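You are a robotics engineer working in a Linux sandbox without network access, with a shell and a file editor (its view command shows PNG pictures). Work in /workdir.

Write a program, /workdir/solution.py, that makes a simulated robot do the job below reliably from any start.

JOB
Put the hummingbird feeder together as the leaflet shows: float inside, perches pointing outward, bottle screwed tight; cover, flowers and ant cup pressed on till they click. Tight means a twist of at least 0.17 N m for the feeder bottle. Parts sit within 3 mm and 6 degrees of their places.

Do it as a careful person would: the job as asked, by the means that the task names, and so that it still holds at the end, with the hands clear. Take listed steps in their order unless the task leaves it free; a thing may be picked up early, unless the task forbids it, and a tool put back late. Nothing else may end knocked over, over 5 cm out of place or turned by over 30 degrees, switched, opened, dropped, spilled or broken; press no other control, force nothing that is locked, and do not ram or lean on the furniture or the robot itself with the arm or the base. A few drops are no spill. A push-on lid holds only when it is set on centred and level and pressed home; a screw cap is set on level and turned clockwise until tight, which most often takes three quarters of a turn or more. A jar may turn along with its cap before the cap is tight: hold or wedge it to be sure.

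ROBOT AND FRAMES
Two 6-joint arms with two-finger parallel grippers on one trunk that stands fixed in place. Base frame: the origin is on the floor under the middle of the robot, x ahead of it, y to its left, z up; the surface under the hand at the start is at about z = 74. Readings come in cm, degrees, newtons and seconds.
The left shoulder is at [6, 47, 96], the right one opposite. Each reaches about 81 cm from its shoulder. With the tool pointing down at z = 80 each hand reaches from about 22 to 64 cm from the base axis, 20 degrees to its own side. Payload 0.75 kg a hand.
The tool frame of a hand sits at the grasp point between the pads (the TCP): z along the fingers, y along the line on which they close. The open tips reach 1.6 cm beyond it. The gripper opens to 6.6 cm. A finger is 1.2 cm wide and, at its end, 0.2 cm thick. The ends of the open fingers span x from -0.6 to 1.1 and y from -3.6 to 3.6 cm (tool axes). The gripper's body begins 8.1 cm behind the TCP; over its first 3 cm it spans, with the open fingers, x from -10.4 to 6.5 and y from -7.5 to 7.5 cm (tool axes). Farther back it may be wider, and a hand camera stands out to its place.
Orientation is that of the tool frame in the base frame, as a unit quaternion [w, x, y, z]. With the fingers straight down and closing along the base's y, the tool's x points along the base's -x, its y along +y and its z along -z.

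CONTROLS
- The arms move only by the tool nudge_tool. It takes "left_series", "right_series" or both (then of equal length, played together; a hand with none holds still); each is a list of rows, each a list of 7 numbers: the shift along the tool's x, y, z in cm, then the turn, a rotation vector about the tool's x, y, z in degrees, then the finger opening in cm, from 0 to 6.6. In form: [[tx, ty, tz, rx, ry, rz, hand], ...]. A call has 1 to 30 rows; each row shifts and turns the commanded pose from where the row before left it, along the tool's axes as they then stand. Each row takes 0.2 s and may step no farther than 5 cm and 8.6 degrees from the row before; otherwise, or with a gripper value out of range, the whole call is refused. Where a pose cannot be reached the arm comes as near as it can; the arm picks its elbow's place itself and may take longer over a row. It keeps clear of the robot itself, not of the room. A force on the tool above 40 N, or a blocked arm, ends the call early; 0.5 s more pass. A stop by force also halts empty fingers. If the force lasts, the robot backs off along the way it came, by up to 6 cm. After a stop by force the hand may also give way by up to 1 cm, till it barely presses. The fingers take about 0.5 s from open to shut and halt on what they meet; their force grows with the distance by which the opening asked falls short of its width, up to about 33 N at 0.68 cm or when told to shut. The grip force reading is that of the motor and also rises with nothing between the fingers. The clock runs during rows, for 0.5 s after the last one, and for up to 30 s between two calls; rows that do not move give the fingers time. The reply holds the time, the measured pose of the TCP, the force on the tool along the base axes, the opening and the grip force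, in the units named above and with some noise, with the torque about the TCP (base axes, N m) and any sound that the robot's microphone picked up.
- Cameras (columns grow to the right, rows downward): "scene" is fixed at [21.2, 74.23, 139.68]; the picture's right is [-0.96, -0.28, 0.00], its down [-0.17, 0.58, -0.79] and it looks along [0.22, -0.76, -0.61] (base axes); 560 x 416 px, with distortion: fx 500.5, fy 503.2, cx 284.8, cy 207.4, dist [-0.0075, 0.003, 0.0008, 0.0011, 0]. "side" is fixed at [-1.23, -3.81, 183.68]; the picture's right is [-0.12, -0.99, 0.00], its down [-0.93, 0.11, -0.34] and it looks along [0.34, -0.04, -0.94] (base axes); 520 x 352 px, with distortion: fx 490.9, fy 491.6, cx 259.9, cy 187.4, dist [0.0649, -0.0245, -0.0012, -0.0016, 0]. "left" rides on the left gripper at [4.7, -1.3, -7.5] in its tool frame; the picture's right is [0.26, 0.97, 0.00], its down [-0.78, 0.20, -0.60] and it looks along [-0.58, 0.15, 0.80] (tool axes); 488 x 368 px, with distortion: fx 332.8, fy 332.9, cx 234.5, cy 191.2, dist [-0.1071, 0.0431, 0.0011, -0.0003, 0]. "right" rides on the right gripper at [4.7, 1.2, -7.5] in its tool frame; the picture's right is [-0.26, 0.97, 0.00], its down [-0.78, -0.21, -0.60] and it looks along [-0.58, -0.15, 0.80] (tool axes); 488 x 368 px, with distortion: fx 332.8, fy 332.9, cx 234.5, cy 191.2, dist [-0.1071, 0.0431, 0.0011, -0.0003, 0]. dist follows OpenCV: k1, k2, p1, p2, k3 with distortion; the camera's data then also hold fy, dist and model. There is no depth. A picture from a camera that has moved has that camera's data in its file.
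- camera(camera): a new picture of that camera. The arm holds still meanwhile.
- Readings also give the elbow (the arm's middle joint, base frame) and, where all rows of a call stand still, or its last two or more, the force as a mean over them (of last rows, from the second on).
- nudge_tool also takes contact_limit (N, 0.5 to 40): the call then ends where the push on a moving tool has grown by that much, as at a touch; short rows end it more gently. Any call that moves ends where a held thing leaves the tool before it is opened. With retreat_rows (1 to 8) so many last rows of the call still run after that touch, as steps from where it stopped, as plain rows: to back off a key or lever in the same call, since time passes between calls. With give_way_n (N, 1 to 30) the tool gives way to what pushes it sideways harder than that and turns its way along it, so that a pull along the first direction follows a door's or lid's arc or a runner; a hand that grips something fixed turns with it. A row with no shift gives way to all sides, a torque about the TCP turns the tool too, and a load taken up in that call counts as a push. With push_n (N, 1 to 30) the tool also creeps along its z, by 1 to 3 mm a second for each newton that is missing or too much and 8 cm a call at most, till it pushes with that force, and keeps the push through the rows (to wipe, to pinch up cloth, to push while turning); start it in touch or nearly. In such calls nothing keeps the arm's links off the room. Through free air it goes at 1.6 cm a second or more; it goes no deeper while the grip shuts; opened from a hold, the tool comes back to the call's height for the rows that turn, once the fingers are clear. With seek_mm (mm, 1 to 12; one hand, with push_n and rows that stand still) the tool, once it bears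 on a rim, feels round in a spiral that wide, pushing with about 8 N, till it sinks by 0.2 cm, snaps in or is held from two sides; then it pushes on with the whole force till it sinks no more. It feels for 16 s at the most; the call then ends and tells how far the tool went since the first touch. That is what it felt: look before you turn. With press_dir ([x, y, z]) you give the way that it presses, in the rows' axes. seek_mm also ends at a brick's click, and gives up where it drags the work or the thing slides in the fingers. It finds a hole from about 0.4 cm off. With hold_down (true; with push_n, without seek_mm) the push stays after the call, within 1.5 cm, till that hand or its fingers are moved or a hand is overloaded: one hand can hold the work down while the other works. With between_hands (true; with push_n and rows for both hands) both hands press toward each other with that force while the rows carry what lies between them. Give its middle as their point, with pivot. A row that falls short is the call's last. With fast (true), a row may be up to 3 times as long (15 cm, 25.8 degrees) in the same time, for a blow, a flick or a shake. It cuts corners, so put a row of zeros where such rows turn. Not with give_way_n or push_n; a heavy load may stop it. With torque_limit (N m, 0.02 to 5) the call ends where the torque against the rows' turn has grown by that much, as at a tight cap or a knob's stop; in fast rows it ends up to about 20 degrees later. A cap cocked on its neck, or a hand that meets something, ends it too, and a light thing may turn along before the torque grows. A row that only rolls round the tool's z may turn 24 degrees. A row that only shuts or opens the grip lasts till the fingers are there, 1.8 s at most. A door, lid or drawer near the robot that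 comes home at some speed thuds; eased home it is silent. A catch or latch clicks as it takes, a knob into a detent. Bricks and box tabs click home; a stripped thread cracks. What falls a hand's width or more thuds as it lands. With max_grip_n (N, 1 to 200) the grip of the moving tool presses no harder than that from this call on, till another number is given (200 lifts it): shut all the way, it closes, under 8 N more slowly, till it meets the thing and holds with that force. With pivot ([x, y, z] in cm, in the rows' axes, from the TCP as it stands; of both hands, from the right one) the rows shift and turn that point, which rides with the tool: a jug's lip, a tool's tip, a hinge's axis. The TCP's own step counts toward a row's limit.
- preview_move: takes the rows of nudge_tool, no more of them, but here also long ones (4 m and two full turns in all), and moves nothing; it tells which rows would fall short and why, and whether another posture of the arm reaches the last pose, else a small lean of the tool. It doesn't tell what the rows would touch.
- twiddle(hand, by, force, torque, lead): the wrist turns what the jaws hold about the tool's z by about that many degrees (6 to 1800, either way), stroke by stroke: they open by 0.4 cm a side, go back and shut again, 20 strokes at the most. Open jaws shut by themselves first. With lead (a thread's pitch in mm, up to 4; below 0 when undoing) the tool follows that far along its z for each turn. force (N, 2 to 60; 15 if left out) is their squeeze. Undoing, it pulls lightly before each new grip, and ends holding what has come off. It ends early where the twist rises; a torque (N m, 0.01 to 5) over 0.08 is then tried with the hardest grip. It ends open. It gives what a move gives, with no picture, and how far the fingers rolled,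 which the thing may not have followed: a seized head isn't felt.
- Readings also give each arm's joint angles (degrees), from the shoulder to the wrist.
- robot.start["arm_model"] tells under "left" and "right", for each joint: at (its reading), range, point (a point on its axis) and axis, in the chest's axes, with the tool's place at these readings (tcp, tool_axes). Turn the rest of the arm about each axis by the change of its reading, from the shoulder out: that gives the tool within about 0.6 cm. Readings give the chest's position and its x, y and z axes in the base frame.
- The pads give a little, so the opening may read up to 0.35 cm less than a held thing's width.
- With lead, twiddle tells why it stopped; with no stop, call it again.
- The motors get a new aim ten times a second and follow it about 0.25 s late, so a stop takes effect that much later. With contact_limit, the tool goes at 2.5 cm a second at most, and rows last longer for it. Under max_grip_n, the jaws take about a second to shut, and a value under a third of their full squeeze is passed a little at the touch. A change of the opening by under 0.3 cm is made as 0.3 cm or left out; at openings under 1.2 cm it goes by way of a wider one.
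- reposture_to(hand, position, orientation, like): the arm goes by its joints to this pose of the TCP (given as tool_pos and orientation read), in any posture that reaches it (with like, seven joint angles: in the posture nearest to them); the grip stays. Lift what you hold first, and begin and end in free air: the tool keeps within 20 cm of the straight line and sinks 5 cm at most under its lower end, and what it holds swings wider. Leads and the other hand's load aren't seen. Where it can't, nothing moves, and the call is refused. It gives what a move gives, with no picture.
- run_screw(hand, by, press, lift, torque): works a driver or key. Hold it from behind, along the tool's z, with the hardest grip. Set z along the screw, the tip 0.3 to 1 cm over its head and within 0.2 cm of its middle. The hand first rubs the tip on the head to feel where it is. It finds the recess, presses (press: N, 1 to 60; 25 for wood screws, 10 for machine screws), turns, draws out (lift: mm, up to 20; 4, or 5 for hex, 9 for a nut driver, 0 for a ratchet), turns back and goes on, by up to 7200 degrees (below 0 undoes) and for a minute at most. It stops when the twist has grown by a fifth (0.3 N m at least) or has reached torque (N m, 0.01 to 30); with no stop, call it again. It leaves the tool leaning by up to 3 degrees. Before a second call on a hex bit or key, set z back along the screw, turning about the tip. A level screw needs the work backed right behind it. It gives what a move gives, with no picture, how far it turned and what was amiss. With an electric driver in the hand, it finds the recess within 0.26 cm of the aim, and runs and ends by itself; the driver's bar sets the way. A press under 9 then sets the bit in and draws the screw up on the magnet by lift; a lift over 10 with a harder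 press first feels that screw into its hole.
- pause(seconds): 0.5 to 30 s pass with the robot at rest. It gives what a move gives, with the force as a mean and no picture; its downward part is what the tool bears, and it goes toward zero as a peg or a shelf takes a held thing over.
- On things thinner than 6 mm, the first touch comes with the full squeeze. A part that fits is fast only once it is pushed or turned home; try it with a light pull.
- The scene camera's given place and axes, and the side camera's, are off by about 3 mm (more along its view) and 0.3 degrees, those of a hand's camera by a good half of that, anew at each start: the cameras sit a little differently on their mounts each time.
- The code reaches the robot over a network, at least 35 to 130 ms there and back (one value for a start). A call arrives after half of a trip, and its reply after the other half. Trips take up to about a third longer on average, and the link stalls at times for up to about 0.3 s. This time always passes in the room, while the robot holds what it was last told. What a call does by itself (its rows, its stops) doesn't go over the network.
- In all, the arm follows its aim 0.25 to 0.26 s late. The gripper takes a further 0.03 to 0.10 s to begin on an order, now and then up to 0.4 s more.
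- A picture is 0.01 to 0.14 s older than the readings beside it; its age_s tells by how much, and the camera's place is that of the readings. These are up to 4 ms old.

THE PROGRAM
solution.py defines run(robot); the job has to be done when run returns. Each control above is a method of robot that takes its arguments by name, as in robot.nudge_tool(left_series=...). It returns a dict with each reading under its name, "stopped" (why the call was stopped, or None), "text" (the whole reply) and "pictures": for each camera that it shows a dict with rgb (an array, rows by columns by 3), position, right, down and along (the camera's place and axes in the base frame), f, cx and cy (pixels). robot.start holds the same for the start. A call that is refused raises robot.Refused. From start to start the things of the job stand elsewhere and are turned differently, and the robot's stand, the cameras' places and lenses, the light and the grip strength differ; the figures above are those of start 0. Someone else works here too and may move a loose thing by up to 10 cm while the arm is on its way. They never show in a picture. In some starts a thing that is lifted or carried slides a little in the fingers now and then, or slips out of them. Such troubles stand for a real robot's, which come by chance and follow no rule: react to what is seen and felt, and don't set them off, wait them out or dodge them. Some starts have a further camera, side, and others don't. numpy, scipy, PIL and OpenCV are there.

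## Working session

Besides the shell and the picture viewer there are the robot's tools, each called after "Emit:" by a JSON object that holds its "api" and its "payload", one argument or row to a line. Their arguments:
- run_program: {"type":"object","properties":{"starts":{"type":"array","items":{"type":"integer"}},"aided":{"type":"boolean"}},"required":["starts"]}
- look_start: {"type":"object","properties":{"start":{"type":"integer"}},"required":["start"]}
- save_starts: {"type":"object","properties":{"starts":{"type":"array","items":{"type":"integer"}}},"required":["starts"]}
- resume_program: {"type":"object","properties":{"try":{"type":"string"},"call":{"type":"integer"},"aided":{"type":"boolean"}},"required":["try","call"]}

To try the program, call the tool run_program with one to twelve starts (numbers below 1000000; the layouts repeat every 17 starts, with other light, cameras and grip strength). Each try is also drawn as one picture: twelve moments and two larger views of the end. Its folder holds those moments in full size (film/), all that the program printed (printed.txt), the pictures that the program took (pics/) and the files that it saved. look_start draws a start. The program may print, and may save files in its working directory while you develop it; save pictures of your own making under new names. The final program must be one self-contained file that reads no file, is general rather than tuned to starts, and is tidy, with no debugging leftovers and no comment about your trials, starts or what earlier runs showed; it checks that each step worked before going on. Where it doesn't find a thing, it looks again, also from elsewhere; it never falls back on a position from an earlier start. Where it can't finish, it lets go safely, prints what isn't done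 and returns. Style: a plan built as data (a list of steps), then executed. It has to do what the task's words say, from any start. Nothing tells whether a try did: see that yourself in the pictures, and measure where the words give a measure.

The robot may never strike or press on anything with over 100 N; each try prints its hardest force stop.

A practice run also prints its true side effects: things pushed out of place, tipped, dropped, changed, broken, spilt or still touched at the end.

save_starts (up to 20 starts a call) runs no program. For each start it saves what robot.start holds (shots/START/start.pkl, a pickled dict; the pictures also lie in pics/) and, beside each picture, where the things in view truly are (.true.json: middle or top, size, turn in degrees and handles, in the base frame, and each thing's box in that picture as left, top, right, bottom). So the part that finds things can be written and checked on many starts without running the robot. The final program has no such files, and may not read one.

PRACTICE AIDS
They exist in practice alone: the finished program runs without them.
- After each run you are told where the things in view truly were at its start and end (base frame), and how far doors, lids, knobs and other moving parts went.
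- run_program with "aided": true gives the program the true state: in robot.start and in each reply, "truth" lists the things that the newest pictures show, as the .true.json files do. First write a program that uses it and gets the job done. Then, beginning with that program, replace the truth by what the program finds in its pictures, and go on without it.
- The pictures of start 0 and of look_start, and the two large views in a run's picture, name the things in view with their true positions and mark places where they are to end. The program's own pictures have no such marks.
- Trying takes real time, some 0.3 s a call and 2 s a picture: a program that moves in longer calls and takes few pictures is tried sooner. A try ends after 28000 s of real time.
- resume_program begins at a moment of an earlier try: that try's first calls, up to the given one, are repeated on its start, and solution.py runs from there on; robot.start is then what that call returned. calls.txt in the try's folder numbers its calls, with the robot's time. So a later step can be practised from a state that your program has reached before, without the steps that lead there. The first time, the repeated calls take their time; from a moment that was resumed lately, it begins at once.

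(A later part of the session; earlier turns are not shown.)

```bash
cd /workdir && cp -r src scratch/src_046 && cat src/90_assembly.py src/80_skills.py
```

```text
# ---------------------------------------------------------------- the assembly

SEATED_WITHIN = np.array([0.35, 0.35, 0.35, 8, 8, 15])
THREAD_TURN = 900
THREAD_PITCH = 0.3
AMPLY_TIGHT = 0.17 + 0.06
LOW_ON_BOTTLE = 9.6
WRIST_FRICTION = 0.05


class Assembler(Handler):
    """The steps of the leaflet. Each can be begun again after a mishap."""

    def __init__(self, robot):
        super().__init__(robot)
        self.screwed = 0

    def nearest_arm(self, thing):
        return min(self.arms, key=lambda arm: distance_from(arm, thing.centre) + 0.2 * norm(origin(arm.pose) - thing.centre))

    def look_for_lost(self):
        for thing in [thing for thing in self.things if thing.lost]:
            self.inspect(self.nearest_arm(thing), thing)

    def update(self, kind):
        """Looks for all that is not where it was; if no part of this kind is left, all over the table and on the feeder."""
        self.look_for_lost()
        if not self.loose(kind):
            aside = self.random.uniform(0, 8)
            self.discover(kind, [view for arm in self.arms for view in self.sweep(arm, aside)])
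            self.look_for_lost()
        if not self.loose(kind):
            self.things.append(Thing(kind, self.feeder.pose @ COVER_ON_BASE.seats[0]))
            self.things[-1].lost = True
            self.look_for_lost()
        if not self.loose(kind):
            raise Trouble(f'no {kind.name} is to be seen')

    def mount(self, joint, count=1):
        """Puts on parts of a kind until `count` of them sit."""
        kind = joint.kind
        for _ in range(8):
            if len(self.mounted(kind)) >= count:
                return
            self.update(kind)
            parts, goals = self.loose(kind), Goals.of(joint, np.concatenate(self.empty_seats(joint)))
            seated = [part for part in parts if norm(twist_to(part.pose, goals.poses) / SEATED_WITHIN).min() < kind.clarity ** -2]
            if seated and not joint.clicks:
                seated[0].give_to(self.feeder)
                continue
            move = self.next_move(parts, goals)
            if move.arm is None:
                move = self.clearing(parts, goals)
            if move.arm is None:
                for part in parts:
                    part.lost = True
                if self.cover_seat is not None:
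                    self.bring_within_reach([joint])
                raise Trouble(f'no hand can bring the {kind.name} to its place')
            seat = inv(self.feeder.pose) @ move.goal
            if not self.pick(move):
                continue
            if move.rest is not None:
                self.lay_down(move)
                continue
            self.insert(move, seat, joint)
            if not joint.clicks and not self.confirm(move.arm, move.thing):
                raise Trouble(f'the {kind.name} does not sit in its place')
        if len(self.mounted(kind)) < count:
            raise Trouble(f'the {kind.name} could not be taken')

    def confirm(self, arm, thing):
        """Looks at a part in its seat; if two pictures show that it is not there, it counts as loose and lost."""
        postures, verdicts = [], []
        while True not in verdicts and verdicts.count(False) < 2 and len(verdicts) < 6:
            if verdicts:
                points = np.vstack([marks_of(thing), apply(self.feeder.pose, FEEDER_MARKS[:12])])
                postures.append(self.viewpoint(arm, points, (20, 28), postures, past=self.tall_things(thing)))
                self.go(arm, postures[-1])
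            view = self.photograph(arm)
            verdicts.append(self.sits(view, thing) if self.locate(self.feeder, [view]) else None)
        if True not in verdicts and False in verdicts:
            thing.give_to(None)
            thing.lost = True
        return not thing.lost

    def close_base(self):
        """Presses the cover on; from then on base and cover are one thing."""
        feeder = self.feeder
        if self.cover_seat is None:
            self.mount(COVER_ON_BASE)
            self.things = [thing for thing in self.things if thing.holder is not feeder]
            self.cover_seat = COVER_ON_BASE.seats[0]
            feeder.kind = covered_base(self.cover_seat)
        arm = self.nearest_arm(feeder)
        self.use(arm)
        self.go(arm, self.viewpoint(arm, apply(feeder.pose, FEEDER_MARKS), (20, 25), slant=30))
        view = self.photograph(arm)
        for _ in range(3):
            if not self.locate(feeder, [view]):
                self.inspect(arm, feeder)
                raise Trouble('the feeder has moved')
            cover = fit([self.sight(view, feeder)], COVER, feeder.pose @ self.cover_seat, np.r_[SEATED[:3], 0.01, 0.01, 3], (4, 3, 2))
            self.cover_seat = COVER_ON_BASE.seats[0] @ turn(Z, rotvec(inv(feeder.pose) @ cover.pose)[2])
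            feeder.kind = covered_base(self.cover_seat)

    def bring_within_reach(self, joints, later=(), gain=6):
        """Moves the feeder by its neck if that makes the parts which are still to come easier to put on."""
        for _ in range(4):
            self.update(joints[0].kind)
            move = self.better_site(joints, later)
            if move.cost > -gain:
                break
            if self.pick(move):
                self.lay_down(move)
                self.inspect(move.arm, self.feeder)
                break
        if not self.feeder_stands_flat():
            self.feeder.lost = True
            raise Trouble('the feeder does not stand flat on the table')

    def tighten_bottle(self):
        """Screws the bottle in from above while pressing down, which keeps the feeder from turning along."""
        feeder, bottle = self.feeder, self.mounted(BOTTLE)[0]
        arm = min(self.arms, key=lambda arm: distance_from(arm, feeder.centre))
        self.use(arm)
        arm.opening, arm.gap, arm.tip = OPEN, OPEN, np.zeros(3)

        def wound_back(height):
            tools = feeder.pose @ shift(height * Z) @ about_z(72) @ DOWN
            return tools[np.nan_to_num(np.abs(arm.solve(tools)[:, 5] + 158), nan=999).argmin()]

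        self.go(arm, self.side_step(arm, wound_back(OVER_BOTTLE), apply(feeder.pose, FEEDER_MARKS)))
        if not self.locate(feeder, [self.photograph(arm)]):
            self.inspect(arm, feeder)
        self.go_to(arm, wound_back(OVER_BOTTLE))
        arm.slide(wound_back(LOW_ON_BOTTLE))
        for _ in range(6):
            arm.follow([arm.solve(wound_back(LOW_ON_BOTTLE))])
            self.locate(feeder, [self.photograph(arm)])
            arm.settle(wound_back(LOW_ON_BOTTLE), 0.1)
            turned, twist = self.stroke(arm)
            self.screwed += turned
            bottle.place = shift(-THREAD_PITCH * min(self.screwed, THREAD_TURN) / 360 * Z) @ BOTTLE_IN_NECK.seats[0]
            if twist > AMPLY_TIGHT:
                break
        arm.retreat(shift((OVER_BOTTLE - LOW_ON_BOTTLE) * Z) @ arm.pose)
        feeder.lost = True
        if twist < AMPLY_TIGHT or self.screwed < 0.6 * THREAD_TURN:
            raise Trouble(f'the bottle has a twist of {twist:.2f} N m after {self.screwed:.0f} degrees')

    def stroke(self, arm):
        """One turn of the wrist with the bottle; returns how far it went and the twist that it ended with."""
        arm.grip(0)
        start, twist = arm.q[5], 0
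        try:
            if abs(arm.gap - 5.1) > 0.4:
                raise Trouble('the fingers missed the bottle')
            arm.press(10, steps=3)
            if arm.send(np.tile([0, 0, 0, 0, 0, 12], (int((135 - start) / 12), 1)), torque_limit=0.12)['stopped']:
                arm.aim = arm.q - arm.play(arm.q)[0]
                twist = self.last_twist(arm)
            arm.lean(arm.pose, 0)
        finally:
            arm.grip(OPEN)
        return arm.q[5] - start, twist

    @staticmethod
    def last_twist(arm):
        """Turns on in small steps, pressing ever harder, till the bottle is tight or the wrist is at its end."""
        twist = 0
        for force in (12, 15, 18, 21):
            arm.press(force, steps=3)
            for _ in range(7):
                if twist > AMPLY_TIGHT or arm.q[5] > 160:
                    return twist
                arm.insist([[0, 0, 0, 0, 0, 4]])
                first = arm.torque[2]
                arm.send(np.zeros((1, 6)))
                twist = min(first, arm.torque[2]) - WRIST_FRICTION
        return twist

    def check_perches(self):
        """Looks whether the perches, which fit loosely, are still in place, and puts back any that is not."""
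        arm = self.nearest_arm(self.feeder)
        self.use(arm)
        for perch in self.mounted(PERCH):
            self.confirm(arm, perch)
        self.mount(PERCH_IN_LUG, PERCH.count)

    def check_catches(self):
        if sum(arm.catches for arm in self.arms) < COVER.count + FLOWER.count + CUP.count:
            raise Trouble('a part was heard to spring out of its catch')

    def withdraw(self):
        for arm in self.arms:
            self.park(arm)


@dataclass
class Step:
    name: str
    action: callable
    arguments: tuple = ()


AFTER_FLOWERS = (PERCH_IN_LUG, BOTTLE_IN_NECK, CUP_ON_STUD)
PLAN = [
    Step('find the parts', Assembler.survey),
    Step('set the float on its pin', Assembler.mount, (FLOAT_ON_PIN,)),
    Step('press the cover on', Assembler.close_base),
    Step('stand the feeder where the flowers reach it', Assembler.bring_within_reach, ([FLOWER_IN_COVER], AFTER_FLOWERS)),
    *(Step(f'press flower {count} on', Assembler.mount, (FLOWER_IN_COVER, count)) for count in (1, 2, 3, 4)),
    Step('stand the feeder where the other parts reach it', Assembler.bring_within_reach, (AFTER_FLOWERS,)),
    *(Step(f'set perch {count} in, pointing outward', Assembler.mount, (PERCH_IN_LUG, count)) for count in (1, 2, 3, 4)),
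    Step('stand the feeder where the bottle can be screwed in', Assembler.bring_within_reach, (AFTER_FLOWERS[1:], (), 30)),
    Step('set the bottle into the neck', Assembler.mount, (BOTTLE_IN_NECK,)),
    Step('screw the bottle tight', Assembler.tighten_bottle),
    Step('press the ant cup on', Assembler.mount, (CUP_ON_STUD,)),
    Step('check the perches', Assembler.check_perches),
    Step('check that the catches have held', Assembler.check_catches),
    Step('take the hands away', Assembler.withdraw),
]
ATTEMPTS = 8


def succeeds(robot, action, *arguments):
    try:
        action(*arguments)
        return True
    except (Trouble, robot.Refused) as trouble:
        print(f'  {trouble}')
        return False


def carry_out(robot, assembler, step):
    return any(succeeds(robot, assembler.recover) and succeeds(robot, step.action, assembler, *step.arguments)
               for _ in range(ATTEMPTS))


def run(robot):
    assembler = Assembler(robot)
    for index, step in enumerate(PLAN):
        if not carry_out(robot, assembler, step):
            carry_out(robot, assembler, PLAN[-1])
            print('Not done:', '; '.join(step.name for step in PLAN[index:]))
            return
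    print('The feeder is assembled.')
# ---------------------------------------------------------------- handling parts

PROBES = turn(Z, 137.5 * np.arange(8))[:, :3, 0] * np.r_[0, np.linspace(0.15, 0.32, 7)][:, None]


class Handler(Planner):
    """Takes parts, carries them, sets them down and pushes them into their seats."""

    def __init__(self, robot):
        super().__init__(robot)
        self.move = self.venture = None

    def go_to(self, arm, pose):
        posture = arm.solve(pose)
        if np.isnan(posture).any():
            raise Trouble(f'the {arm.hand} arm cannot reach that far')
        self.go(arm, posture)

    def pick(self, move):
        """Takes a thing and lifts it; False if it has turned out to lie otherwise than was thought."""
        arm, thing, planned = move.arm, move.thing, move.thing.pose
        self.use(arm)
        self.venture = planned @ move.grasp
        arm.opening = arm.gap = move.grip.gap
        self.go(arm, self.side_step(arm, thing.pose @ move.grasp @ shift(-HOVER * Z), marks_of(thing)))
        views = []
        for distance in (2.5, 0):
            views.append(self.photograph(arm))
            if not self.locate(thing, views) and (distance or not self.locate(thing, views[:1])):
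                self.inspect(arm, thing)
                return False
            change = twist_to(planned, thing.pose)
            if norm(change[:3]) > 1 or norm(change[3:]) > 12:
                return False
            goal = thing.pose @ move.grasp
            if distance:
                self.go_to(arm, goal @ shift(-HOVER * Z))
            arm.slide(goal @ shift(-distance * Z))
        arm.tip = PAD
        arm.settle(goal, 0.15)
        arm.grip(0)
        if not self.holds(move):
            self.shunned.append(goal)
            self.let_go(move)
            thing.lost = True
            raise Trouble(f'the fingers missed the {thing.kind.name}')
        self.move, self.venture, move.source = move, move.goal @ move.grasp, thing.pose
        thing.give_to(arm)
        arm.retreat(shift(3 * Z) @ arm.pose)
        self.check_held(move)
        return True

    @staticmethod
    def holds(move):
        return max(move.grip.width - 0.5, 0.05) < move.arm.gap < move.grip.width + 0.25

    def check_held(self, move):
        """Makes sure that the part is still in the hand and measures how it lies there; returns the picture."""
        if not self.holds(move):
            raise Trouble(f'the {move.thing.kind.name} is not between the fingers as it should be')
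        view, thing = self.photograph(move.arm), move.thing
        share, (_, hidden) = self.measure_held(view, thing).share, self.sight(view, thing)
        if share < 0.3 and in_sight(view, thing.kind, thing.pose, hidden) > 0.3:
            raise Trouble(f'the {thing.kind.name} has turned in the fingers')
        return view

    def let_go(self, move, holder=None):
        """Opens the hand and draws it back; over the table it opens wide, so that nothing stays hooked on a finger."""
        arm, wide = move.arm, min(move.grip.gap + 2.5 * (holder is None), OPEN)
        move.thing.give_to(holder)
        self.move = self.venture = None
        arm.grip(move.grip.gap)
        for back in (1.5, HOVER - 1.5):
            self.open_if_free(arm, wide, move.thing)
            arm.retreat(arm.pose @ shift(-back * Z))
        self.open_if_free(arm, wide, move.thing)

    def lay_down(self, move):
        arm, thing = move.arm, move.thing
        self.go_to(arm, shift(3 * Z) @ move.goal @ inv(thing.place))
        self.measure_held(self.photograph(arm), thing)
        arm.slide(shift(0.1 * Z) @ move.goal @ inv(thing.place))
        thing.lost = True
        self.let_go(move)
        thing.pose = move.goal if move.rest is None else move.rest

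    def put_aside(self, move):
        """Lays a part that could not be brought to its goal on a free spot close by, or back where it was."""
        arm, thing = move.arm, move.thing
        arm.retreat(shift(2.5 * Z) @ arm.pose)
        let_go, resting, cost = self.places_for(thing)
        let_go, resting = (np.concatenate([poses, [move.source]]) for poses in (let_go, resting))
        cost = np.r_[cost + norm(origin(let_go[:-1]) - thing.centre) / 8 + self.random.uniform(0, 1, len(cost)), 8]
        cost += np.minimum(self.effort(arm, let_go @ inv(thing.place), [move.grip], 3, self.obstacles(arm)), 99)
        move.goal, move.rest = let_go[cost.argmin()], resting[cost.argmin()]
        self.lay_down(move)

    def recover(self):
        """Gets the hands empty and clear after a mishap."""
        move = self.move
        if self.venture is not None:
            self.shunned.append(self.venture)
            self.venture = None
        if move:
            move.arm.grip(0)
            if move.arm.gap > min(0.5 * move.grip.width, 0.15):
                self.put_aside(move)
            else:
                move.thing.give_to(None)
                move.thing.pose, move.thing.lost, self.move = on_table(move.thing.kind, move.thing.pose), True, None
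        for arm in self.arms:
            if self.clearance(arm, arm.q[None], arm.gap, self.obstacles(arm))[0] < 0.5:
                arm.retreat(arm.pose @ shift(-3 * Z))

    def line_up(self, move, seat, depth):
        """Holds a part just over the mouth of its seat, by pictures of both; returns the tool's pose at home."""
        arm, thing, feeder = move.arm, move.thing, self.feeder

        def goal(height):
            return feeder.pose @ seat @ shift(height * Z) @ inv(thing.place)

        bottom = thing.kind.bulk.low[2] * Z
        marks = np.vstack([apply(seat, lathe((1.2, depth), sides=12) + bottom), FEEDER_MARKS])
        for _ in range(4):
            self.go(arm, self.side_step(arm, goal(depth + 2), apply(feeder.pose, marks)))
            before = feeder.pose
            if not self.locate(feeder, [self.check_held(move)]):
                self.inspect(arm, feeder)
            elif norm(origin(before) - origin(feeder.pose)) < 1:
                break
        self.go_to(arm, goal(depth + 2))
        arm.slide(goal(depth + 0.6))
        self.locate(feeder, [self.check_held(move)])
        arm.tip = apply(thing.place, bottom)[0]
        return goal(0)

    @staticmethod
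    def sink(arm, home, joint):
        """Lowers the held part till it is home or on the rim, pressing harder where it sticks.

        Returns its height over `home` and whether it has clicked.
        """
        height, push, firm, snaps = -arm.miss(home)[2], 0, False, arm.sounds['snap']
        for _ in range(40):
            inside = joint.has_entered(height)
            if firm:
                arm.press(push)
            else:
                arm.lean(shift((height - (0.4 if inside and height > 0.6 else 0.22)) * Z) @ home, push)
            progress, height = height + arm.miss(home)[2], -arm.miss(home)[2]
            if arm.sounds['snap'] > snaps or height < (-0.5 if joint.force else 0.15):
                break
            if progress > 0.06:
                continue
            if firm or inside and arm.force[2] > 5:
                firm, push = True, push + 2.5 if firm else 9
                if push > joint.force + 2:
                    break
            elif push < (12 if inside else 4 if arm.force[2] < 3 else 1):
                push += 1.5
            else:
                break
        arm.lean(arm.pose, 0)
        return height, arm.sounds['snap'] > snaps

    def press_again(self, move, joint):
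        """Grips a part that has sprung out of its catch afresh, so that it is not held askew, and presses it home."""
        arm, thing = move.arm, move.thing
        self.locate(self.feeder, [self.photograph(arm)])
        grasp = shift(0.2 * Z) @ thing.pose @ move.grasp
        arm.slide(grasp)
        arm.settle(grasp, 0.1)
        try:
            arm.grip(0)
            self.sink(arm, arm.pose, joint)
        finally:
            self.let_go(move, self.feeder)

    def insert(self, move, seat, joint):
        """Puts the held part into its seat and lets go. Where it meets the rim, it tries spots round about.

        A rim that is met too early shows that the part hangs lower than was thought.
        """
        arm = move.arm
        for _ in range(3):
            home, height = self.line_up(move, seat, joint.depth), joint.depth
            for aside in apply(turn(Z, self.random.uniform(0, 360)), PROBES):
                arm.settle(shift(aside + (height + 0.5) * Z) @ home, 0.06)
                catches = arm.catches
                height, clicked = self.sink(arm, shift(aside) @ home, joint)
                if clicked if joint.clicks else -0.45 < height < 0.43 * joint.depth:
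                    self.let_go(move, self.feeder)
                    move.thing.place = seat
                    for _ in range(2):
                        if joint.clicks and arm.catches <= catches:
                            self.press_again(move, joint)
                    return
                if joint.has_entered(height) or height > joint.depth + 0.6:
                    break
                excess = max(height - joint.depth - 0.1, 0)
                home, height = shift(excess * Z) @ home, height - excess
                arm.retreat(shift(0.6 * Z) @ arm.pose)
            arm.retreat(shift((joint.depth + 2 + arm.miss(home)[2]) * Z) @ arm.pose)
        raise Trouble(f'the {move.thing.kind.name} does not go home')
```

Emit:
{"api": "run_program", "payload": {
  "starts": [175,176,177,178,179,180,181,182,183,184,185,186],
  "aided": true
}}

```text
start 175: the program ran to its end; ended at 1064 s after 762 calls; force stops 0; side effects: none; picture: runs/046_start175/film.png
truly, at the start (base frame, cm): feeder base middle [52.9, 8.3, 75.3], turned -172.0 degrees; feeder float middle [41.6, 22.5, 74.9], turned -140.0 degrees; feeder perch middle [64.0, -17.1, 74.5], turned 114.0 degrees; feeder perch middle [57.1, -21.2, 74.5], turned 124.0 degrees; feeder perch middle [38.3, 0.5, 74.5], turned 70.0 degrees; feeder perch middle [47.6, -35.5, 74.5], turned -55.0 degrees; feeder cover middle [44.6, 41.2, 75.5], turned 76.0 degrees; feeder flower middle [35.1, 12.9, 75.2], turned 157.0 degrees; feeder flower middle [59.1, 22.1, 75.2], turned -22.0 degrees; feeder flower middle [63.9, 41.1, 75.2], turned 82.0 degrees; feeder flower middle [49.4, 25.3, 75.2], turned 13.0 degrees; feeder bottle middle [58.4, -9.1, 80.3], turned -84.0 degrees; ant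 cup middle [57.8, -34.9, 75.9], turned -175.0 degrees; perch block middle [43.5, -18.0, 74.9], turned -90.0 degrees; bottle block middle [58.4, -9.1, 74.9], turned -84.0 degrees; flower block middle [58.5, 34.0, 74.8], turned -90.0 degrees
truly, at the end (base frame, cm): feeder base middle [47.3, 57.0, 75.3], turned 168.0 degrees; feeder float middle [47.2, 57.0, 75.3], turned 132.0 degrees; feeder perch middle [56.0, 55.1, 75.8], turned -13.0 degrees; feeder perch middle [45.4, 48.3, 75.8], turned -103.0 degrees; feeder perch middle [49.2, 65.7, 75.8], turned 78.0 degrees; feeder perch middle [38.5, 58.9, 75.8], turned 168.0 degrees; feeder cover middle [47.3, 57.0, 77.5], turned -8.0 degrees; feeder flower middle [51.5, 56.5, 77.5], turned 103.0 degrees; feeder flower middle [43.1, 57.6, 77.5], turned 46.0 degrees; feeder flower middle [46.6, 52.8, 77.5], turned 155.0 degrees; feeder flower middle [47.9, 61.2, 77.5], turned -26.0 degrees; feeder bottle middle [47.3, 57.0, 83.5], turned 147.0 degrees; ant cup middle [47.3, 57.0, 90.8], turned 172.0 degrees; flower block middle [58.5, 34.0, 74.8], turned -90.0 degrees
done

start 176: the program ran to its end; ended at 927 s after 750 calls; force stops 0; side effects: none; picture: runs/046_start176/film.png
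truly, at the start (base frame, cm): feeder base middle [35.4, -2.6, 75.3], turned -44.0 degrees; feeder float middle [28.2, 24.0, 74.9], turned -13.0 degrees; feeder perch middle [57.5, -25.1, 74.5], turned 6.0 degrees; feeder perch middle [33.6, -45.9, 74.5], turned -98.0 degrees; feeder perch middle [26.7, -18.7, 74.5], turned 174.0 degrees; feeder perch middle [25.7, -40.5, 74.5], turned -120.0 degrees; feeder cover middle [34.7, 36.8, 75.5], turned -164.0 degrees; feeder flower middle [46.2, 37.9, 75.2], turned 45.0 degrees; feeder flower middle [37.6, 14.0, 75.2], turned -71.0 degrees; feeder flower middle [51.7, 11.7, 75.2], turned -112.0 degrees; feeder flower middle [51.8, 3.9, 75.2], turned 110.0 degrees; feeder bottle middle [62.3, -37.2, 76.6], turned -41.0 degrees; ant cup middle [63.9, -27.1, 75.9], turned -175.0 degrees; perch block middle [33.5, -28.0, 74.9], turned -90.0 degrees; bottle block middle [47.5, -21.0, 74.9], turned -90.0 degrees; flower block middle [48.5, 24.0, 74.8], turned -90.0 degrees
truly, at the end (base frame, cm): feeder base middle [35.4, -3.1, 75.3], turned -40.0 degrees; feeder float middle [35.3, -3.1, 75.3], turned -160.0 degrees; feeder perch middle [42.2, -8.9, 75.8], turned -41.0 degrees; feeder perch middle [28.6, 2.7, 75.8], turned 140.0 degrees; feeder perch middle [29.6, -9.9, 75.8], turned -130.0 degrees; feeder perch middle [41.1, 3.7, 75.8], turned 49.0 degrees; feeder cover middle [35.4, -3.1, 77.5], turned -131.0 degrees; feeder flower middle [38.7, -5.9, 77.5], turned 31.0 degrees; feeder flower middle [32.1, -0.3, 77.5], turned -166.0 degrees; feeder flower middle [38.1, 0.1, 77.5], turned -149.0 degrees; feeder flower middle [32.6, -6.3, 77.5], turned 50.0 degrees; feeder bottle middle [35.4, -3.1, 83.5], turned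 105.0 degrees; ant cup middle [35.4, -3.1, 90.8], turned -130.0 degrees; perch block middle [33.5, -28.0, 74.9], turned -90.0 degrees
done

start 177: the program ran to its end; ended at 1037 s after 818 calls; force stops 0; side effects: none; picture: runs/046_start177/film.png
truly, at the start (base frame, cm): feeder base middle [46.5, 9.0, 75.3], turned -90.0 degrees; feeder float middle [44.8, 22.1, 74.9], turned 121.0 degrees; feeder perch middle [58.8, 2.5, 74.5], turned 80.0 degrees; feeder perch middle [30.5, 7.1, 74.5], turned 154.0 degrees; feeder perch middle [40.9, -34.8, 74.5], turned 0.0 degrees; feeder perch middle [31.4, -10.5, 74.5], turned 81.0 degrees; feeder cover middle [38.6, 41.4, 75.5], turned -123.0 degrees; feeder flower middle [62.3, 41.3, 75.2], turned 26.0 degrees; feeder flower middle [31.6, 24.5, 75.2], turned -2.0 degrees; feeder flower middle [55.0, 22.3, 75.2], turned -41.0 degrees; feeder flower middle [58.8, 29.8, 75.2], turned -77.0 degrees; feeder bottle middle [70.4, -25.6, 76.6], turned -1.0 degrees; ant cup middle [50.5, -22.3, 75.9], turned 107.0 degrees; flower block middle [53.5, 34.0, 74.8], turned -90.0 degrees; perch block middle [38.5, -18.0, 74.9], turned -90.0 degrees; bottle block middle [52.5, -11.0, 74.9], turned -90.0 degrees
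truly, at the end (base frame, cm): feeder base middle [55.6, -43.5, 75.3], turned 152.0 degrees; feeder float middle [55.5, -43.5, 75.3], turned 126.0 degrees; feeder perch middle [63.4, -47.8, 75.8], turned -28.0 degrees; feeder perch middle [51.3, -51.3, 75.8], turned -119.0 degrees; feeder perch middle [59.8, -35.6, 75.8], turned 61.0 degrees; feeder perch middle [47.7, -39.2, 75.8], turned 152.0 degrees; feeder cover middle [55.6, -43.5, 77.5], turned 61.0 degrees; feeder flower middle [53.5, -47.3, 77.5], turned -154.0 degrees; feeder flower middle [57.6, -39.6, 77.5], turned 134.0 degrees; feeder flower middle [59.4, -45.5, 77.5], turned 26.0 degrees; feeder flower middle [51.7, -41.4, 77.5], turned -173.0 degrees; feeder bottle middle [55.6, -43.5, 83.5], turned -85.0 degrees; ant cup middle [55.6, -43.5, 90.8], turned -89.0 degrees; flower block middle [53.5, 34.0, 74.8], turned -90.0 degrees
done

start 178: the program ran to its end; ended at 960 s after 689 calls; force stops 0; side effects: none; picture: runs/046_start178/film.png
truly, at the start (base frame, cm): feeder base middle [41.1, 2.2, 75.3], turned 107.0 degrees; feeder float middle [45.8, 16.4, 74.9], turned 2.0 degrees; feeder perch middle [56.7, 11.2, 74.5], turned 68.0 degrees; feeder perch middle [29.5, -17.9, 75.5], turned -52.0 degrees; feeder perch middle [40.1, -40.4, 74.5], turned 15.0 degrees; feeder perch middle [55.7, -24.3, 74.5], turned 150.0 degrees; feeder cover middle [34.9, 30.4, 75.5], turned -85.0 degrees; feeder flower middle [33.7, 18.0, 75.2], turned 107.0 degrees; feeder flower middle [35.7, 43.8, 75.2], turned -4.0 degrees; feeder flower middle [44.9, 35.3, 75.2], turned -63.0 degrees; feeder flower middle [63.8, 43.9, 75.2], turned -117.0 degrees; feeder bottle middle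 [57.5, -4.9, 76.6], turned 70.0 degrees; ant cup middle [59.2, -34.1, 75.9], turned 161.0 degrees; perch block middle [36.4, -22.7, 74.9], turned -89.0 degrees; flower block middle [53.5, 29.0, 74.8], turned -90.0 degrees; bottle block middle [52.5, -16.0, 74.9], turned -90.0 degrees
truly, at the end (base frame, cm): feeder base middle [35.0, 2.3, 75.3], turned -37.0 degrees; feeder float middle [35.0, 2.3, 75.3], turned 10.0 degrees; feeder perch middle [40.3, 9.5, 75.8], turned 53.0 degrees; feeder perch middle [42.1, -3.0, 75.8], turned -37.0 degrees; feeder perch middle [27.8, 7.7, 75.8], turned 143.0 degrees; feeder perch middle [29.6, -4.8, 75.8], turned -127.0 degrees; feeder cover middle [35.0, 2.3, 77.5], turned -127.0 degrees; feeder flower middle [37.6, 5.8, 77.5], turned 34.0 degrees; feeder flower middle [31.6, 4.9, 77.5], turned -56.0 degrees; feeder flower middle [32.3, -1.0, 77.5], turned 88.0 degrees; feeder flower middle [38.3, -0.4, 77.5], turned -110.0 degrees; feeder bottle middle [35.0, 2.3, 83.5], turned -11.0 degrees; ant cup middle [35.0, 2.3, 90.8], turned -108.0 degrees; perch block middle [36.4, -22.7, 74.9], turned -89.0 degrees; flower block middle [53.5, 29.0, 74.8], turned -90.0 degrees
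done

start 179: the program ran to its end; ended at 1039 s after 746 calls; force stops 0; side effects: none; picture: runs/046_start179/film.png
truly, at the start (base frame, cm): feeder base middle [40.2, 19.8, 75.3], turned -92.0 degrees; feeder float middle [46.2, 61.9, 74.9], turned 80.0 degrees; feeder perch middle [58.2, -9.3, 74.5], turned 98.0 degrees; feeder perch middle [27.6, -11.6, 75.3], turned -17.0 degrees; feeder perch middle [27.0, 5.0, 74.5], turned -91.0 degrees; feeder perch middle [40.7, -11.3, 74.5], turned 139.0 degrees; feeder cover middle [38.0, 50.1, 75.5], turned -177.0 degrees; feeder flower middle [33.2, 36.1, 75.2], turned -61.0 degrees; feeder flower middle [63.0, 45.2, 75.2], turned -115.0 degrees; feeder flower middle [27.4, 18.2, 75.2], turned 38.0 degrees; feeder flower middle [52.5, 24.9, 75.2], turned 61.0 degrees; feeder bottle middle [44.1, 0.8, 80.3], turned -74.0 degrees; ant cup middle [51.5, -15.8, 75.9], turned 176.0 degrees; bottle block middle [44.1, 0.8, 74.9], turned -74.0 degrees; perch block middle [31.2, -9.6, 74.9], turned -105.0 degrees; flower block middle [48.5, 44.0, 74.8], turned -90.0 degrees
truly, at the end (base frame, cm): feeder base middle [41.0, 20.2, 75.3], turned 86.0 degrees; feeder float middle [41.0, 20.1, 75.3], turned -95.0 degrees; feeder perch middle [32.1, 20.8, 75.8], turned 176.0 degrees; feeder perch middle [49.9, 19.5, 75.8], turned -4.0 degrees; feeder perch middle [41.7, 29.0, 75.8], turned 86.0 degrees; feeder perch middle [40.4, 11.2, 75.8], turned -94.0 degrees; feeder cover middle [41.0, 20.2, 77.5], turned -4.0 degrees; feeder flower middle [41.2, 24.4, 77.5], turned -149.0 degrees; feeder flower middle [45.3, 19.8, 77.5], turned -40.0 degrees; feeder flower middle [36.7, 20.5,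 77.5], turned 68.0 degrees; feeder flower middle [40.6, 15.8, 77.5], turned -148.0 degrees; feeder bottle middle [41.0, 20.2, 83.5], turned 45.0 degrees; ant cup middle [41.0, 20.2, 90.8], turned 161.0 degrees; flower block middle [48.5, 44.0, 74.8], turned -90.0 degrees
done

start 180: the program ran to its end; ended at 1068 s after 907 calls; force stops 0; side effects: none; picture: runs/046_start180/film.png
truly, at the start (base frame, cm): feeder base middle [44.2, -4.1, 75.3], turned -91.0 degrees; feeder float middle [52.8, 8.8, 74.9], turned 21.0 degrees; feeder perch middle [30.0, 0.2, 74.5], turned 140.0 degrees; feeder perch middle [53.0, -34.7, 74.5], turned 176.0 degrees; feeder perch middle [60.9, -28.0, 74.5], turned 8.0 degrees; feeder perch middle [46.1, -37.1, 74.5], turned -135.0 degrees; feeder cover middle [39.6, 32.8, 75.5], turned 80.0 degrees; feeder flower middle [58.8, 23.8, 75.2], turned 168.0 degrees; feeder flower middle [58.1, 0.2, 75.2], turned -172.0 degrees; feeder flower middle [64.5, 24.3, 75.2], turned 159.0 degrees; feeder flower middle [58.2, -10.1, 75.2], turned -51.0 degrees; feeder bottle middle [47.5, -48.3, 76.6], turned -141.0 degrees; ant cup middle [70.5, -27.6, 75.9], turned 24.0 degrees; perch block middle [38.5, -28.0, 74.9], turned -90.0 degrees; bottle block middle [52.5, -21.0, 74.9], turned -90.0 degrees; feeder leaflet middle [71.9, -1.0, 87.3], turned -90.0 degrees
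truly, at the end (base frame, cm): feeder base middle [39.8, -7.5, 75.3], turned -99.0 degrees; feeder float middle [39.8, -7.5, 75.3], turned -24.0 degrees; feeder perch middle [41.1, 1.3, 75.8], turned 82.0 degrees; feeder perch middle [48.6, -8.8, 75.8], turned -8.0 degrees; feeder perch middle [30.9, -6.2, 75.8], turned 172.0 degrees; feeder perch middle [38.5, -16.4, 75.8], turned -99.0 degrees; feeder cover middle [39.8, -7.5, 77.5], turned -8.0 degrees; feeder flower middle [40.3, -3.2, 77.5], turned 100.0 degrees; feeder flower middle [44.0, -8.1, 77.5], turned -134.0 degrees; feeder flower middle [35.5, -6.9, 77.5], turned 119.0 degrees; feeder flower middle [39.3, -11.8, 77.5], turned -8.0 degrees; feeder bottle middle [39.8, -7.5, 83.5], turned 149.0 degrees; ant cup middle [39.8, -7.5, 90.8], turned 98.0 degrees; perch block middle [38.5, -28.0, 74.9], turned -90.0 degrees
done

start 181: the program ran to its end; ended at 794 s after 590 calls; force stops 0; side effects: none; picture: runs/046_start181/film.png
truly, at the start (base frame, cm): feeder base middle [39.2, 1.9, 75.3], turned -136.0 degrees; feeder float middle [36.4, 26.9, 74.9], turned -102.0 degrees; feeder perch middle [38.1, -23.6, 75.3], turned 166.0 degrees; feeder perch middle [60.3, -17.8, 74.5], turned 157.0 degrees; feeder perch middle [36.0, -40.1, 74.5], turned -83.0 degrees; feeder perch middle [53.8, -27.1, 74.5], turned -89.0 degrees; feeder cover middle [32.6, 43.5, 75.5], turned -149.0 degrees; feeder flower middle [26.3, 23.4, 75.2], turned 151.0 degrees; feeder flower middle [57.3, 41.4, 75.2], turned -146.0 degrees; feeder flower middle [24.1, 3.4, 75.2], turned 174.0 degrees; feeder flower middle [37.9, 18.8, 75.2], turned -107.0 degrees; feeder bottle middle [46.1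, -15.5, 80.3], turned -90.0 degrees; ant cup middle [45.6, -27.5, 75.9], turned 105.0 degrees; perch block middle [33.8, -22.8, 74.9], turned -100.0 degrees; flower block middle [48.5, 29.0, 74.8], turned -90.0 degrees; bottle block middle [46.1, -15.5, 74.9], turned -90.0 degrees
truly, at the end (base frame, cm): feeder base middle [49.7, -47.1, 75.3], turned 175.0 degrees; feeder float middle [49.7, -47.1, 75.3], turned 60.0 degrees; feeder perch middle [40.8, -46.3, 75.8], turned 175.0 degrees; feeder perch middle [58.6, -47.9, 75.8], turned -5.0 degrees; feeder perch middle [50.5, -38.2, 75.8], turned 85.0 degrees; feeder perch middle [49.0, -56.0, 75.8], turned -93.0 degrees; feeder cover middle [49.7, -47.1, 77.5], turned 175.0 degrees; feeder flower middle [54.1, -47.5, 77.5], turned 31.0 degrees; feeder flower middle [49.4, -51.4, 77.5], turned -5.0 degrees; feeder flower middle [45.5, -46.7, 77.5], turned 31.0 degrees; feeder flower middle [50.0, -42.9, 77.5], turned -149.0 degrees; feeder bottle middle [49.7, -47.1, 83.5], turned -134.0 degrees; ant cup middle [49.7, -47.1, 90.8], turned 145.0 degrees; flower block middle [48.5, 29.0, 74.8], turned -90.0 degrees; perch block middle [33.8, -22.8, 74.9], turned -100.0 degrees
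done

start 182: the program ran to its end; ended at 1026 s after 697 calls; force stops 0; side effects: none; picture: runs/046_start182/film.png
truly, at the start (base frame, cm): feeder base middle [50.4, 1.0, 75.3], turned 21.0 degrees; feeder float middle [37.9, 20.1, 74.9], turned -156.0 degrees; feeder perch middle [36.0, -3.9, 74.5], turned 97.0 degrees; feeder perch middle [75.8, -27.9, 74.5], turned -8.0 degrees; feeder perch middle [37.0, -40.4, 74.5], turned -144.0 degrees; feeder perch middle [37.2, -15.3, 74.5], turned 7.0 degrees; feeder cover middle [43.8, 41.5, 75.5], turned 44.0 degrees; feeder flower middle [51.4, 27.9, 75.2], turned 165.0 degrees; feeder flower middle [54.7, 16.9, 75.2], turned -77.0 degrees; feeder flower middle [60.5, 41.6, 75.2], turned 127.0 degrees; feeder flower middle [52.9, 21.6, 75.2], turned -24.0 degrees; feeder bottle middle [49.5, -42.4, 76.6], turned 159.0 degrees; ant cup middle [53.1, -29.4, 75.9], turned 95.0 degrees; perch block middle [43.5, -23.0, 74.9], turned -90.0 degrees; bottle block middle [57.5, -16.0, 74.9], turned -90.0 degrees; flower block middle [58.5, 29.0, 74.8], turned -90.0 degrees
truly, at the end (base frame, cm): feeder base middle [39.4, 9.3, 75.3], turned 55.0 degrees; feeder float middle [39.5, 9.3, 75.3], turned 153.0 degrees; feeder perch middle [34.2, 2.0, 75.8], turned -126.0 degrees; feeder perch middle [46.7, 4.1, 75.8], turned -35.0 degrees; feeder perch middle [32.1, 14.4, 75.8], turned 146.0 degrees; feeder perch middle [44.6, 16.6, 75.8], turned 55.0 degrees; feeder cover middle [39.4, 9.3, 77.5], turned 145.0 degrees; feeder flower middle [36.9, 5.8, 77.5], turned 128.0 degrees; feeder flower middle [41.8, 12.8, 77.5], turned -178.0 degrees; feeder flower middle [43.0, 6.8, 77.5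], turned -35.0 degrees; feeder flower middle [36.0, 11.7, 77.5], turned -17.0 degrees; feeder bottle middle [39.4, 9.3, 83.5], turned -1.0 degrees; ant cup middle [39.4, 9.3, 90.8], turned 94.0 degrees; perch block middle [43.5, -23.0, 74.9], turned -90.0 degrees
done

start 183: the program ran to its end; ended at 952 s after 680 calls; force stops 0; side effects: none; picture: runs/046_start183/film.png
truly, at the start (base frame, cm): feeder base middle [29.9, 0.7, 75.3], turned 114.0 degrees; feeder float middle [45.3, 10.7, 74.9], turned -96.0 degrees; feeder perch middle [40.7, -38.8, 74.5], turned 24.0 degrees; feeder perch middle [22.5, -24.1, 74.5], turned -88.0 degrees; feeder perch middle [23.0, -36.9, 74.5], turned 3.0 degrees; feeder perch middle [43.7, -30.2, 74.5], turned 171.0 degrees; feeder cover middle [32.9, 24.1, 75.5], turned 172.0 degrees; feeder flower middle [27.1, 45.8, 75.2], turned -110.0 degrees; feeder flower middle [21.9, 21.3, 75.2], turned 124.0 degrees; feeder flower middle [41.2, 41.8, 75.2], turned 88.0 degrees; feeder flower middle [46.1, 5.0, 75.2], turned 46.0 degrees; feeder bottle middle [46.4, -4.7, 76.6], turned -152.0 degrees; ant cup middle [62.2, -26.1, 75.9], turned 89.0 degrees; bottle block middle [42.5, -16.0, 74.9], turned -90.0 degrees; perch block middle [28.5, -23.0, 74.9], turned -90.0 degrees; feeder leaflet middle [61.9, 4.0, 87.3], turned -90.0 degrees
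truly, at the end (base frame, cm): feeder base middle [48.4, -48.4, 75.3], turned -41.0 degrees; feeder float middle [48.4, -48.3, 75.3], turned -83.0 degrees; feeder perch middle [54.3, -41.6, 75.8], turned 50.0 degrees; feeder perch middle [55.2, -54.2, 75.8], turned -41.0 degrees; feeder perch middle [41.7, -42.6, 75.8], turned 139.0 degrees; feeder perch middle [42.7, -55.2, 75.8], turned -130.0 degrees; feeder cover middle [48.4, -48.4, 77.5], turned -41.0 degrees; feeder flower middle [45.1, -45.5, 77.5], turned 158.0 degrees; feeder flower middle [51.2, -45.2, 77.5], turned -149.0 degrees; feeder flower middle [51.6, -51.2, 77.5], turned 157.0 degrees; feeder flower middle [45.7, -51.7, 77.5], turned -23.0 degrees; feeder bottle middle [48.4, -48.4, 83.5], turned -112.0 degrees; ant cup middle [48.4, -48.4, 90.8], turned -26.0 degrees; flower block middle [43.5, 29.0, 74.8], turned -90.0 degrees; perch block middle [28.5, -23.0, 74.9], turned -90.0 degrees
done

start 184: the program ran to its end; ended at 875 s after 606 calls; force stops 0; side effects: none; picture: runs/046_start184/film.png
truly, at the start (base frame, cm): feeder base middle [38.1, 4.7, 75.3], turned 4.0 degrees; feeder float middle [38.4, 20.0, 74.9], turned 52.0 degrees; feeder perch middle [51.8, -22.3, 74.5], turned 165.0 degrees; feeder perch middle [30.8, -38.3, 74.5], turned -131.0 degrees; feeder perch middle [51.0, -30.1, 74.5], turned -54.0 degrees; feeder perch middle [43.7, -23.4, 74.5], turned -105.0 degrees; feeder cover middle [29.1, 33.4, 75.5], turned 53.0 degrees; feeder flower middle [30.2, 46.7, 75.2], turned 158.0 degrees; feeder flower middle [24.1, 9.3, 75.2], turned 73.0 degrees; feeder flower middle [44.9, 19.3, 75.2], turned 53.0 degrees; feeder flower middle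 [55.8, 46.3, 75.2], turned 178.0 degrees; feeder bottle middle [41.1, -11.0, 80.3], turned -83.0 degrees; ant cup middle [36.5, -23.9, 75.9], turned -102.0 degrees; perch block middle [28.5, -18.0, 74.9], turned -90.0 degrees; bottle block middle [41.1, -11.0, 74.9], turned -83.0 degrees; flower block middle [43.5, 34.0, 74.8], turned -90.0 degrees
truly, at the end (base frame, cm): feeder base middle [38.3, 5.9, 75.3], turned 5.0 degrees; feeder float middle [38.4, 5.9, 75.3], turned -146.0 degrees; feeder perch middle [29.4, 5.1, 75.8], turned -175.0 degrees; feeder perch middle [47.2, 6.7, 75.8], turned 5.0 degrees; feeder perch middle [37.6, 14.8, 75.8], turned 95.0 degrees; feeder perch middle [39.2, -3.0, 75.8], turned -84.0 degrees; feeder cover middle [38.3, 5.9, 77.5], turned 95.0 degrees; feeder flower middle [34.1, 5.5, 77.5], turned 5.0 degrees; feeder flower middle [37.9, 10.2, 77.5], turned 168.0 degrees; feeder flower middle [42.6, 6.3, 77.5], turned 113.0 degrees; feeder flower middle [38.7, 1.6, 77.5], turned 131.0 degrees; feeder bottle middle [38.3, 5.9, 83.5], turned -136.0 degrees; ant cup middle [38.3, 5.9, 90.8], turned -142.0 degrees; flower block middle [43.5, 34.0, 74.8], turned -90.0 degrees
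done

start 185: the program ran to its end; ended at 470 s after 319 calls; force stops 0; side effects: none; picture: runs/046_start185/film.png
truly, at the start (base frame, cm): feeder base middle [40.0, 9.9, 75.3], turned -92.0 degrees; feeder float middle [55.0, 37.5, 74.9], turned 56.0 degrees; feeder perch middle [25.6, 10.2, 74.5], turned -161.0 degrees; feeder perch middle [23.3, -38.2, 74.5], turned -147.0 degrees; feeder perch middle [28.3, -30.5, 74.5], turned 90.0 degrees; feeder perch middle [21.7, -26.1, 74.5], turned -3.0 degrees; feeder cover middle [32.9, 48.1, 75.5], turned -95.0 degrees; feeder flower middle [49.3, 43.9, 75.2], turned -26.0 degrees; feeder flower middle [33.5, 36.7, 75.2], turned 129.0 degrees; feeder flower middle [48.7, 30.7, 75.2], turned 123.0 degrees; feeder flower middle [29.0, 32.4, 75.2], turned 91.0 degrees; feeder bottle middle [25.9, 22.7, 76.6], turned -98.0 degrees; ant cup middle [52.6, -19.4, 75.9], turned 58.0 degrees; bottle block middle [42.5, -11.0, 74.9], turned -90.0 degrees; perch block middle [28.5, -18.0, 74.9], turned -90.0 degrees; flower block middle [43.5, 34.0, 74.8], turned -90.0 degrees
truly, at the end (base frame, cm): feeder base middle [40.4, 9.4, 75.3], turned -91.0 degrees; feeder float middle [40.3, 9.4, 75.3], turned -51.0 degrees; feeder perch middle [25.6, 10.2, 74.5], turned -161.0 degrees; feeder perch middle [23.3, -38.2, 74.5], turned -147.0 degrees; feeder perch middle [28.3, -30.5, 74.5], turned 90.0 degrees; feeder perch middle [21.7, -26.1, 74.5], turned -3.0 degrees; feeder cover middle [40.4, 9.4, 77.5], turned 5.0 degrees; feeder flower middle [36.0, 9.0, 77.5], turned -157.0 degrees; feeder flower middle [40.7, 5.0, 77.5], turned -122.0 degrees; feeder flower middle [55.3, 32.3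, 74.9], turned 55.0 degrees; feeder flower middle [40.1, 13.7, 77.5], turned 23.0 degrees; feeder bottle middle [25.9, 22.7, 76.6], turned -98.0 degrees; ant cup middle [52.6, -19.4, 75.9], turned 58.0 degrees; flower block middle [43.5, 34.0, 74.8], turned -90.0 degrees; feeder leaflet middle [61.9, 9.0, 87.3], turned -90.0 degrees
CRASH press flower 4 on           ^^^^^^^^^^^^^^^^^^^^^^^^^^^^
RuntimeError: enough

start 186: the program ran to its end; ended at 909 s after 659 calls; force stops 0; side effects: none; picture: runs/046_start186/film.png
truly, at the start (base frame, cm): feeder base middle [29.7, 13.5, 75.3], turned 13.0 degrees; feeder float middle [21.9, 28.3, 74.9], turned 21.0 degrees; feeder perch middle [34.2, -2.6, 75.1], turned 177.0 degrees; feeder perch middle [52.1, -23.1, 74.5], turned 10.0 degrees; feeder perch middle [21.7, -7.2, 74.5], turned -25.0 degrees; feeder perch middle [56.6, -12.1, 74.5], turned -144.0 degrees; feeder cover middle [28.5, 42.0, 75.5], turned -90.0 degrees; feeder flower middle [30.3, 52.0, 75.2], turned 146.0 degrees; feeder flower middle [33.4, 32.6, 75.2], turned -161.0 degrees; feeder flower middle [35.4, 27.6, 75.2], turned -12.0 degrees; feeder flower middle [44.5, 27.4, 75.2], turned 68.0 degrees; feeder bottle middle [27.8, -32.8, 76.6], turned 59.0 degrees; ant cup middle [40.6, -16.4, 75.9], turned -3.0 degrees; bottle block middle [42.5, -6.0, 74.9], turned -90.0 degrees; perch block middle [28.5, -13.0, 74.9], turned -90.0 degrees; flower block middle [43.5, 39.0, 74.8], turned -90.0 degrees
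truly, at the end (base frame, cm): feeder base middle [47.4, -36.6, 75.3], turned 28.0 degrees; feeder float middle [47.4, -36.7, 75.3], turned 110.0 degrees; feeder perch middle [55.3, -32.5, 75.8], turned 27.0 degrees; feeder perch middle [39.5, -40.8, 75.8], turned -152.0 degrees; feeder perch middle [51.6, -44.6, 75.8], turned -63.0 degrees; feeder perch middle [43.2, -28.7, 75.8], turned 118.0 degrees; feeder cover middle [47.4, -36.6, 77.5], turned 28.0 degrees; feeder flower middle [49.5, -40.4, 77.5], turned -8.0 degrees; feeder flower middle [51.3, -34.7, 77.5], turned -80.0 degrees; feeder flower middle [43.6, -38.7, 77.5], turned -116.0 degrees; feeder flower middle [45.4, -32.8, 77.5], turned 154.0 degrees; feeder bottle middle [47.4, -36.6, 83.5], turned 72.0 degrees; ant cup middle [47.4, -36.6, 90.8], turned -51.0 degrees; flower block middle [43.5, 39.0, 74.8], turned -90.0 degrees
done
```

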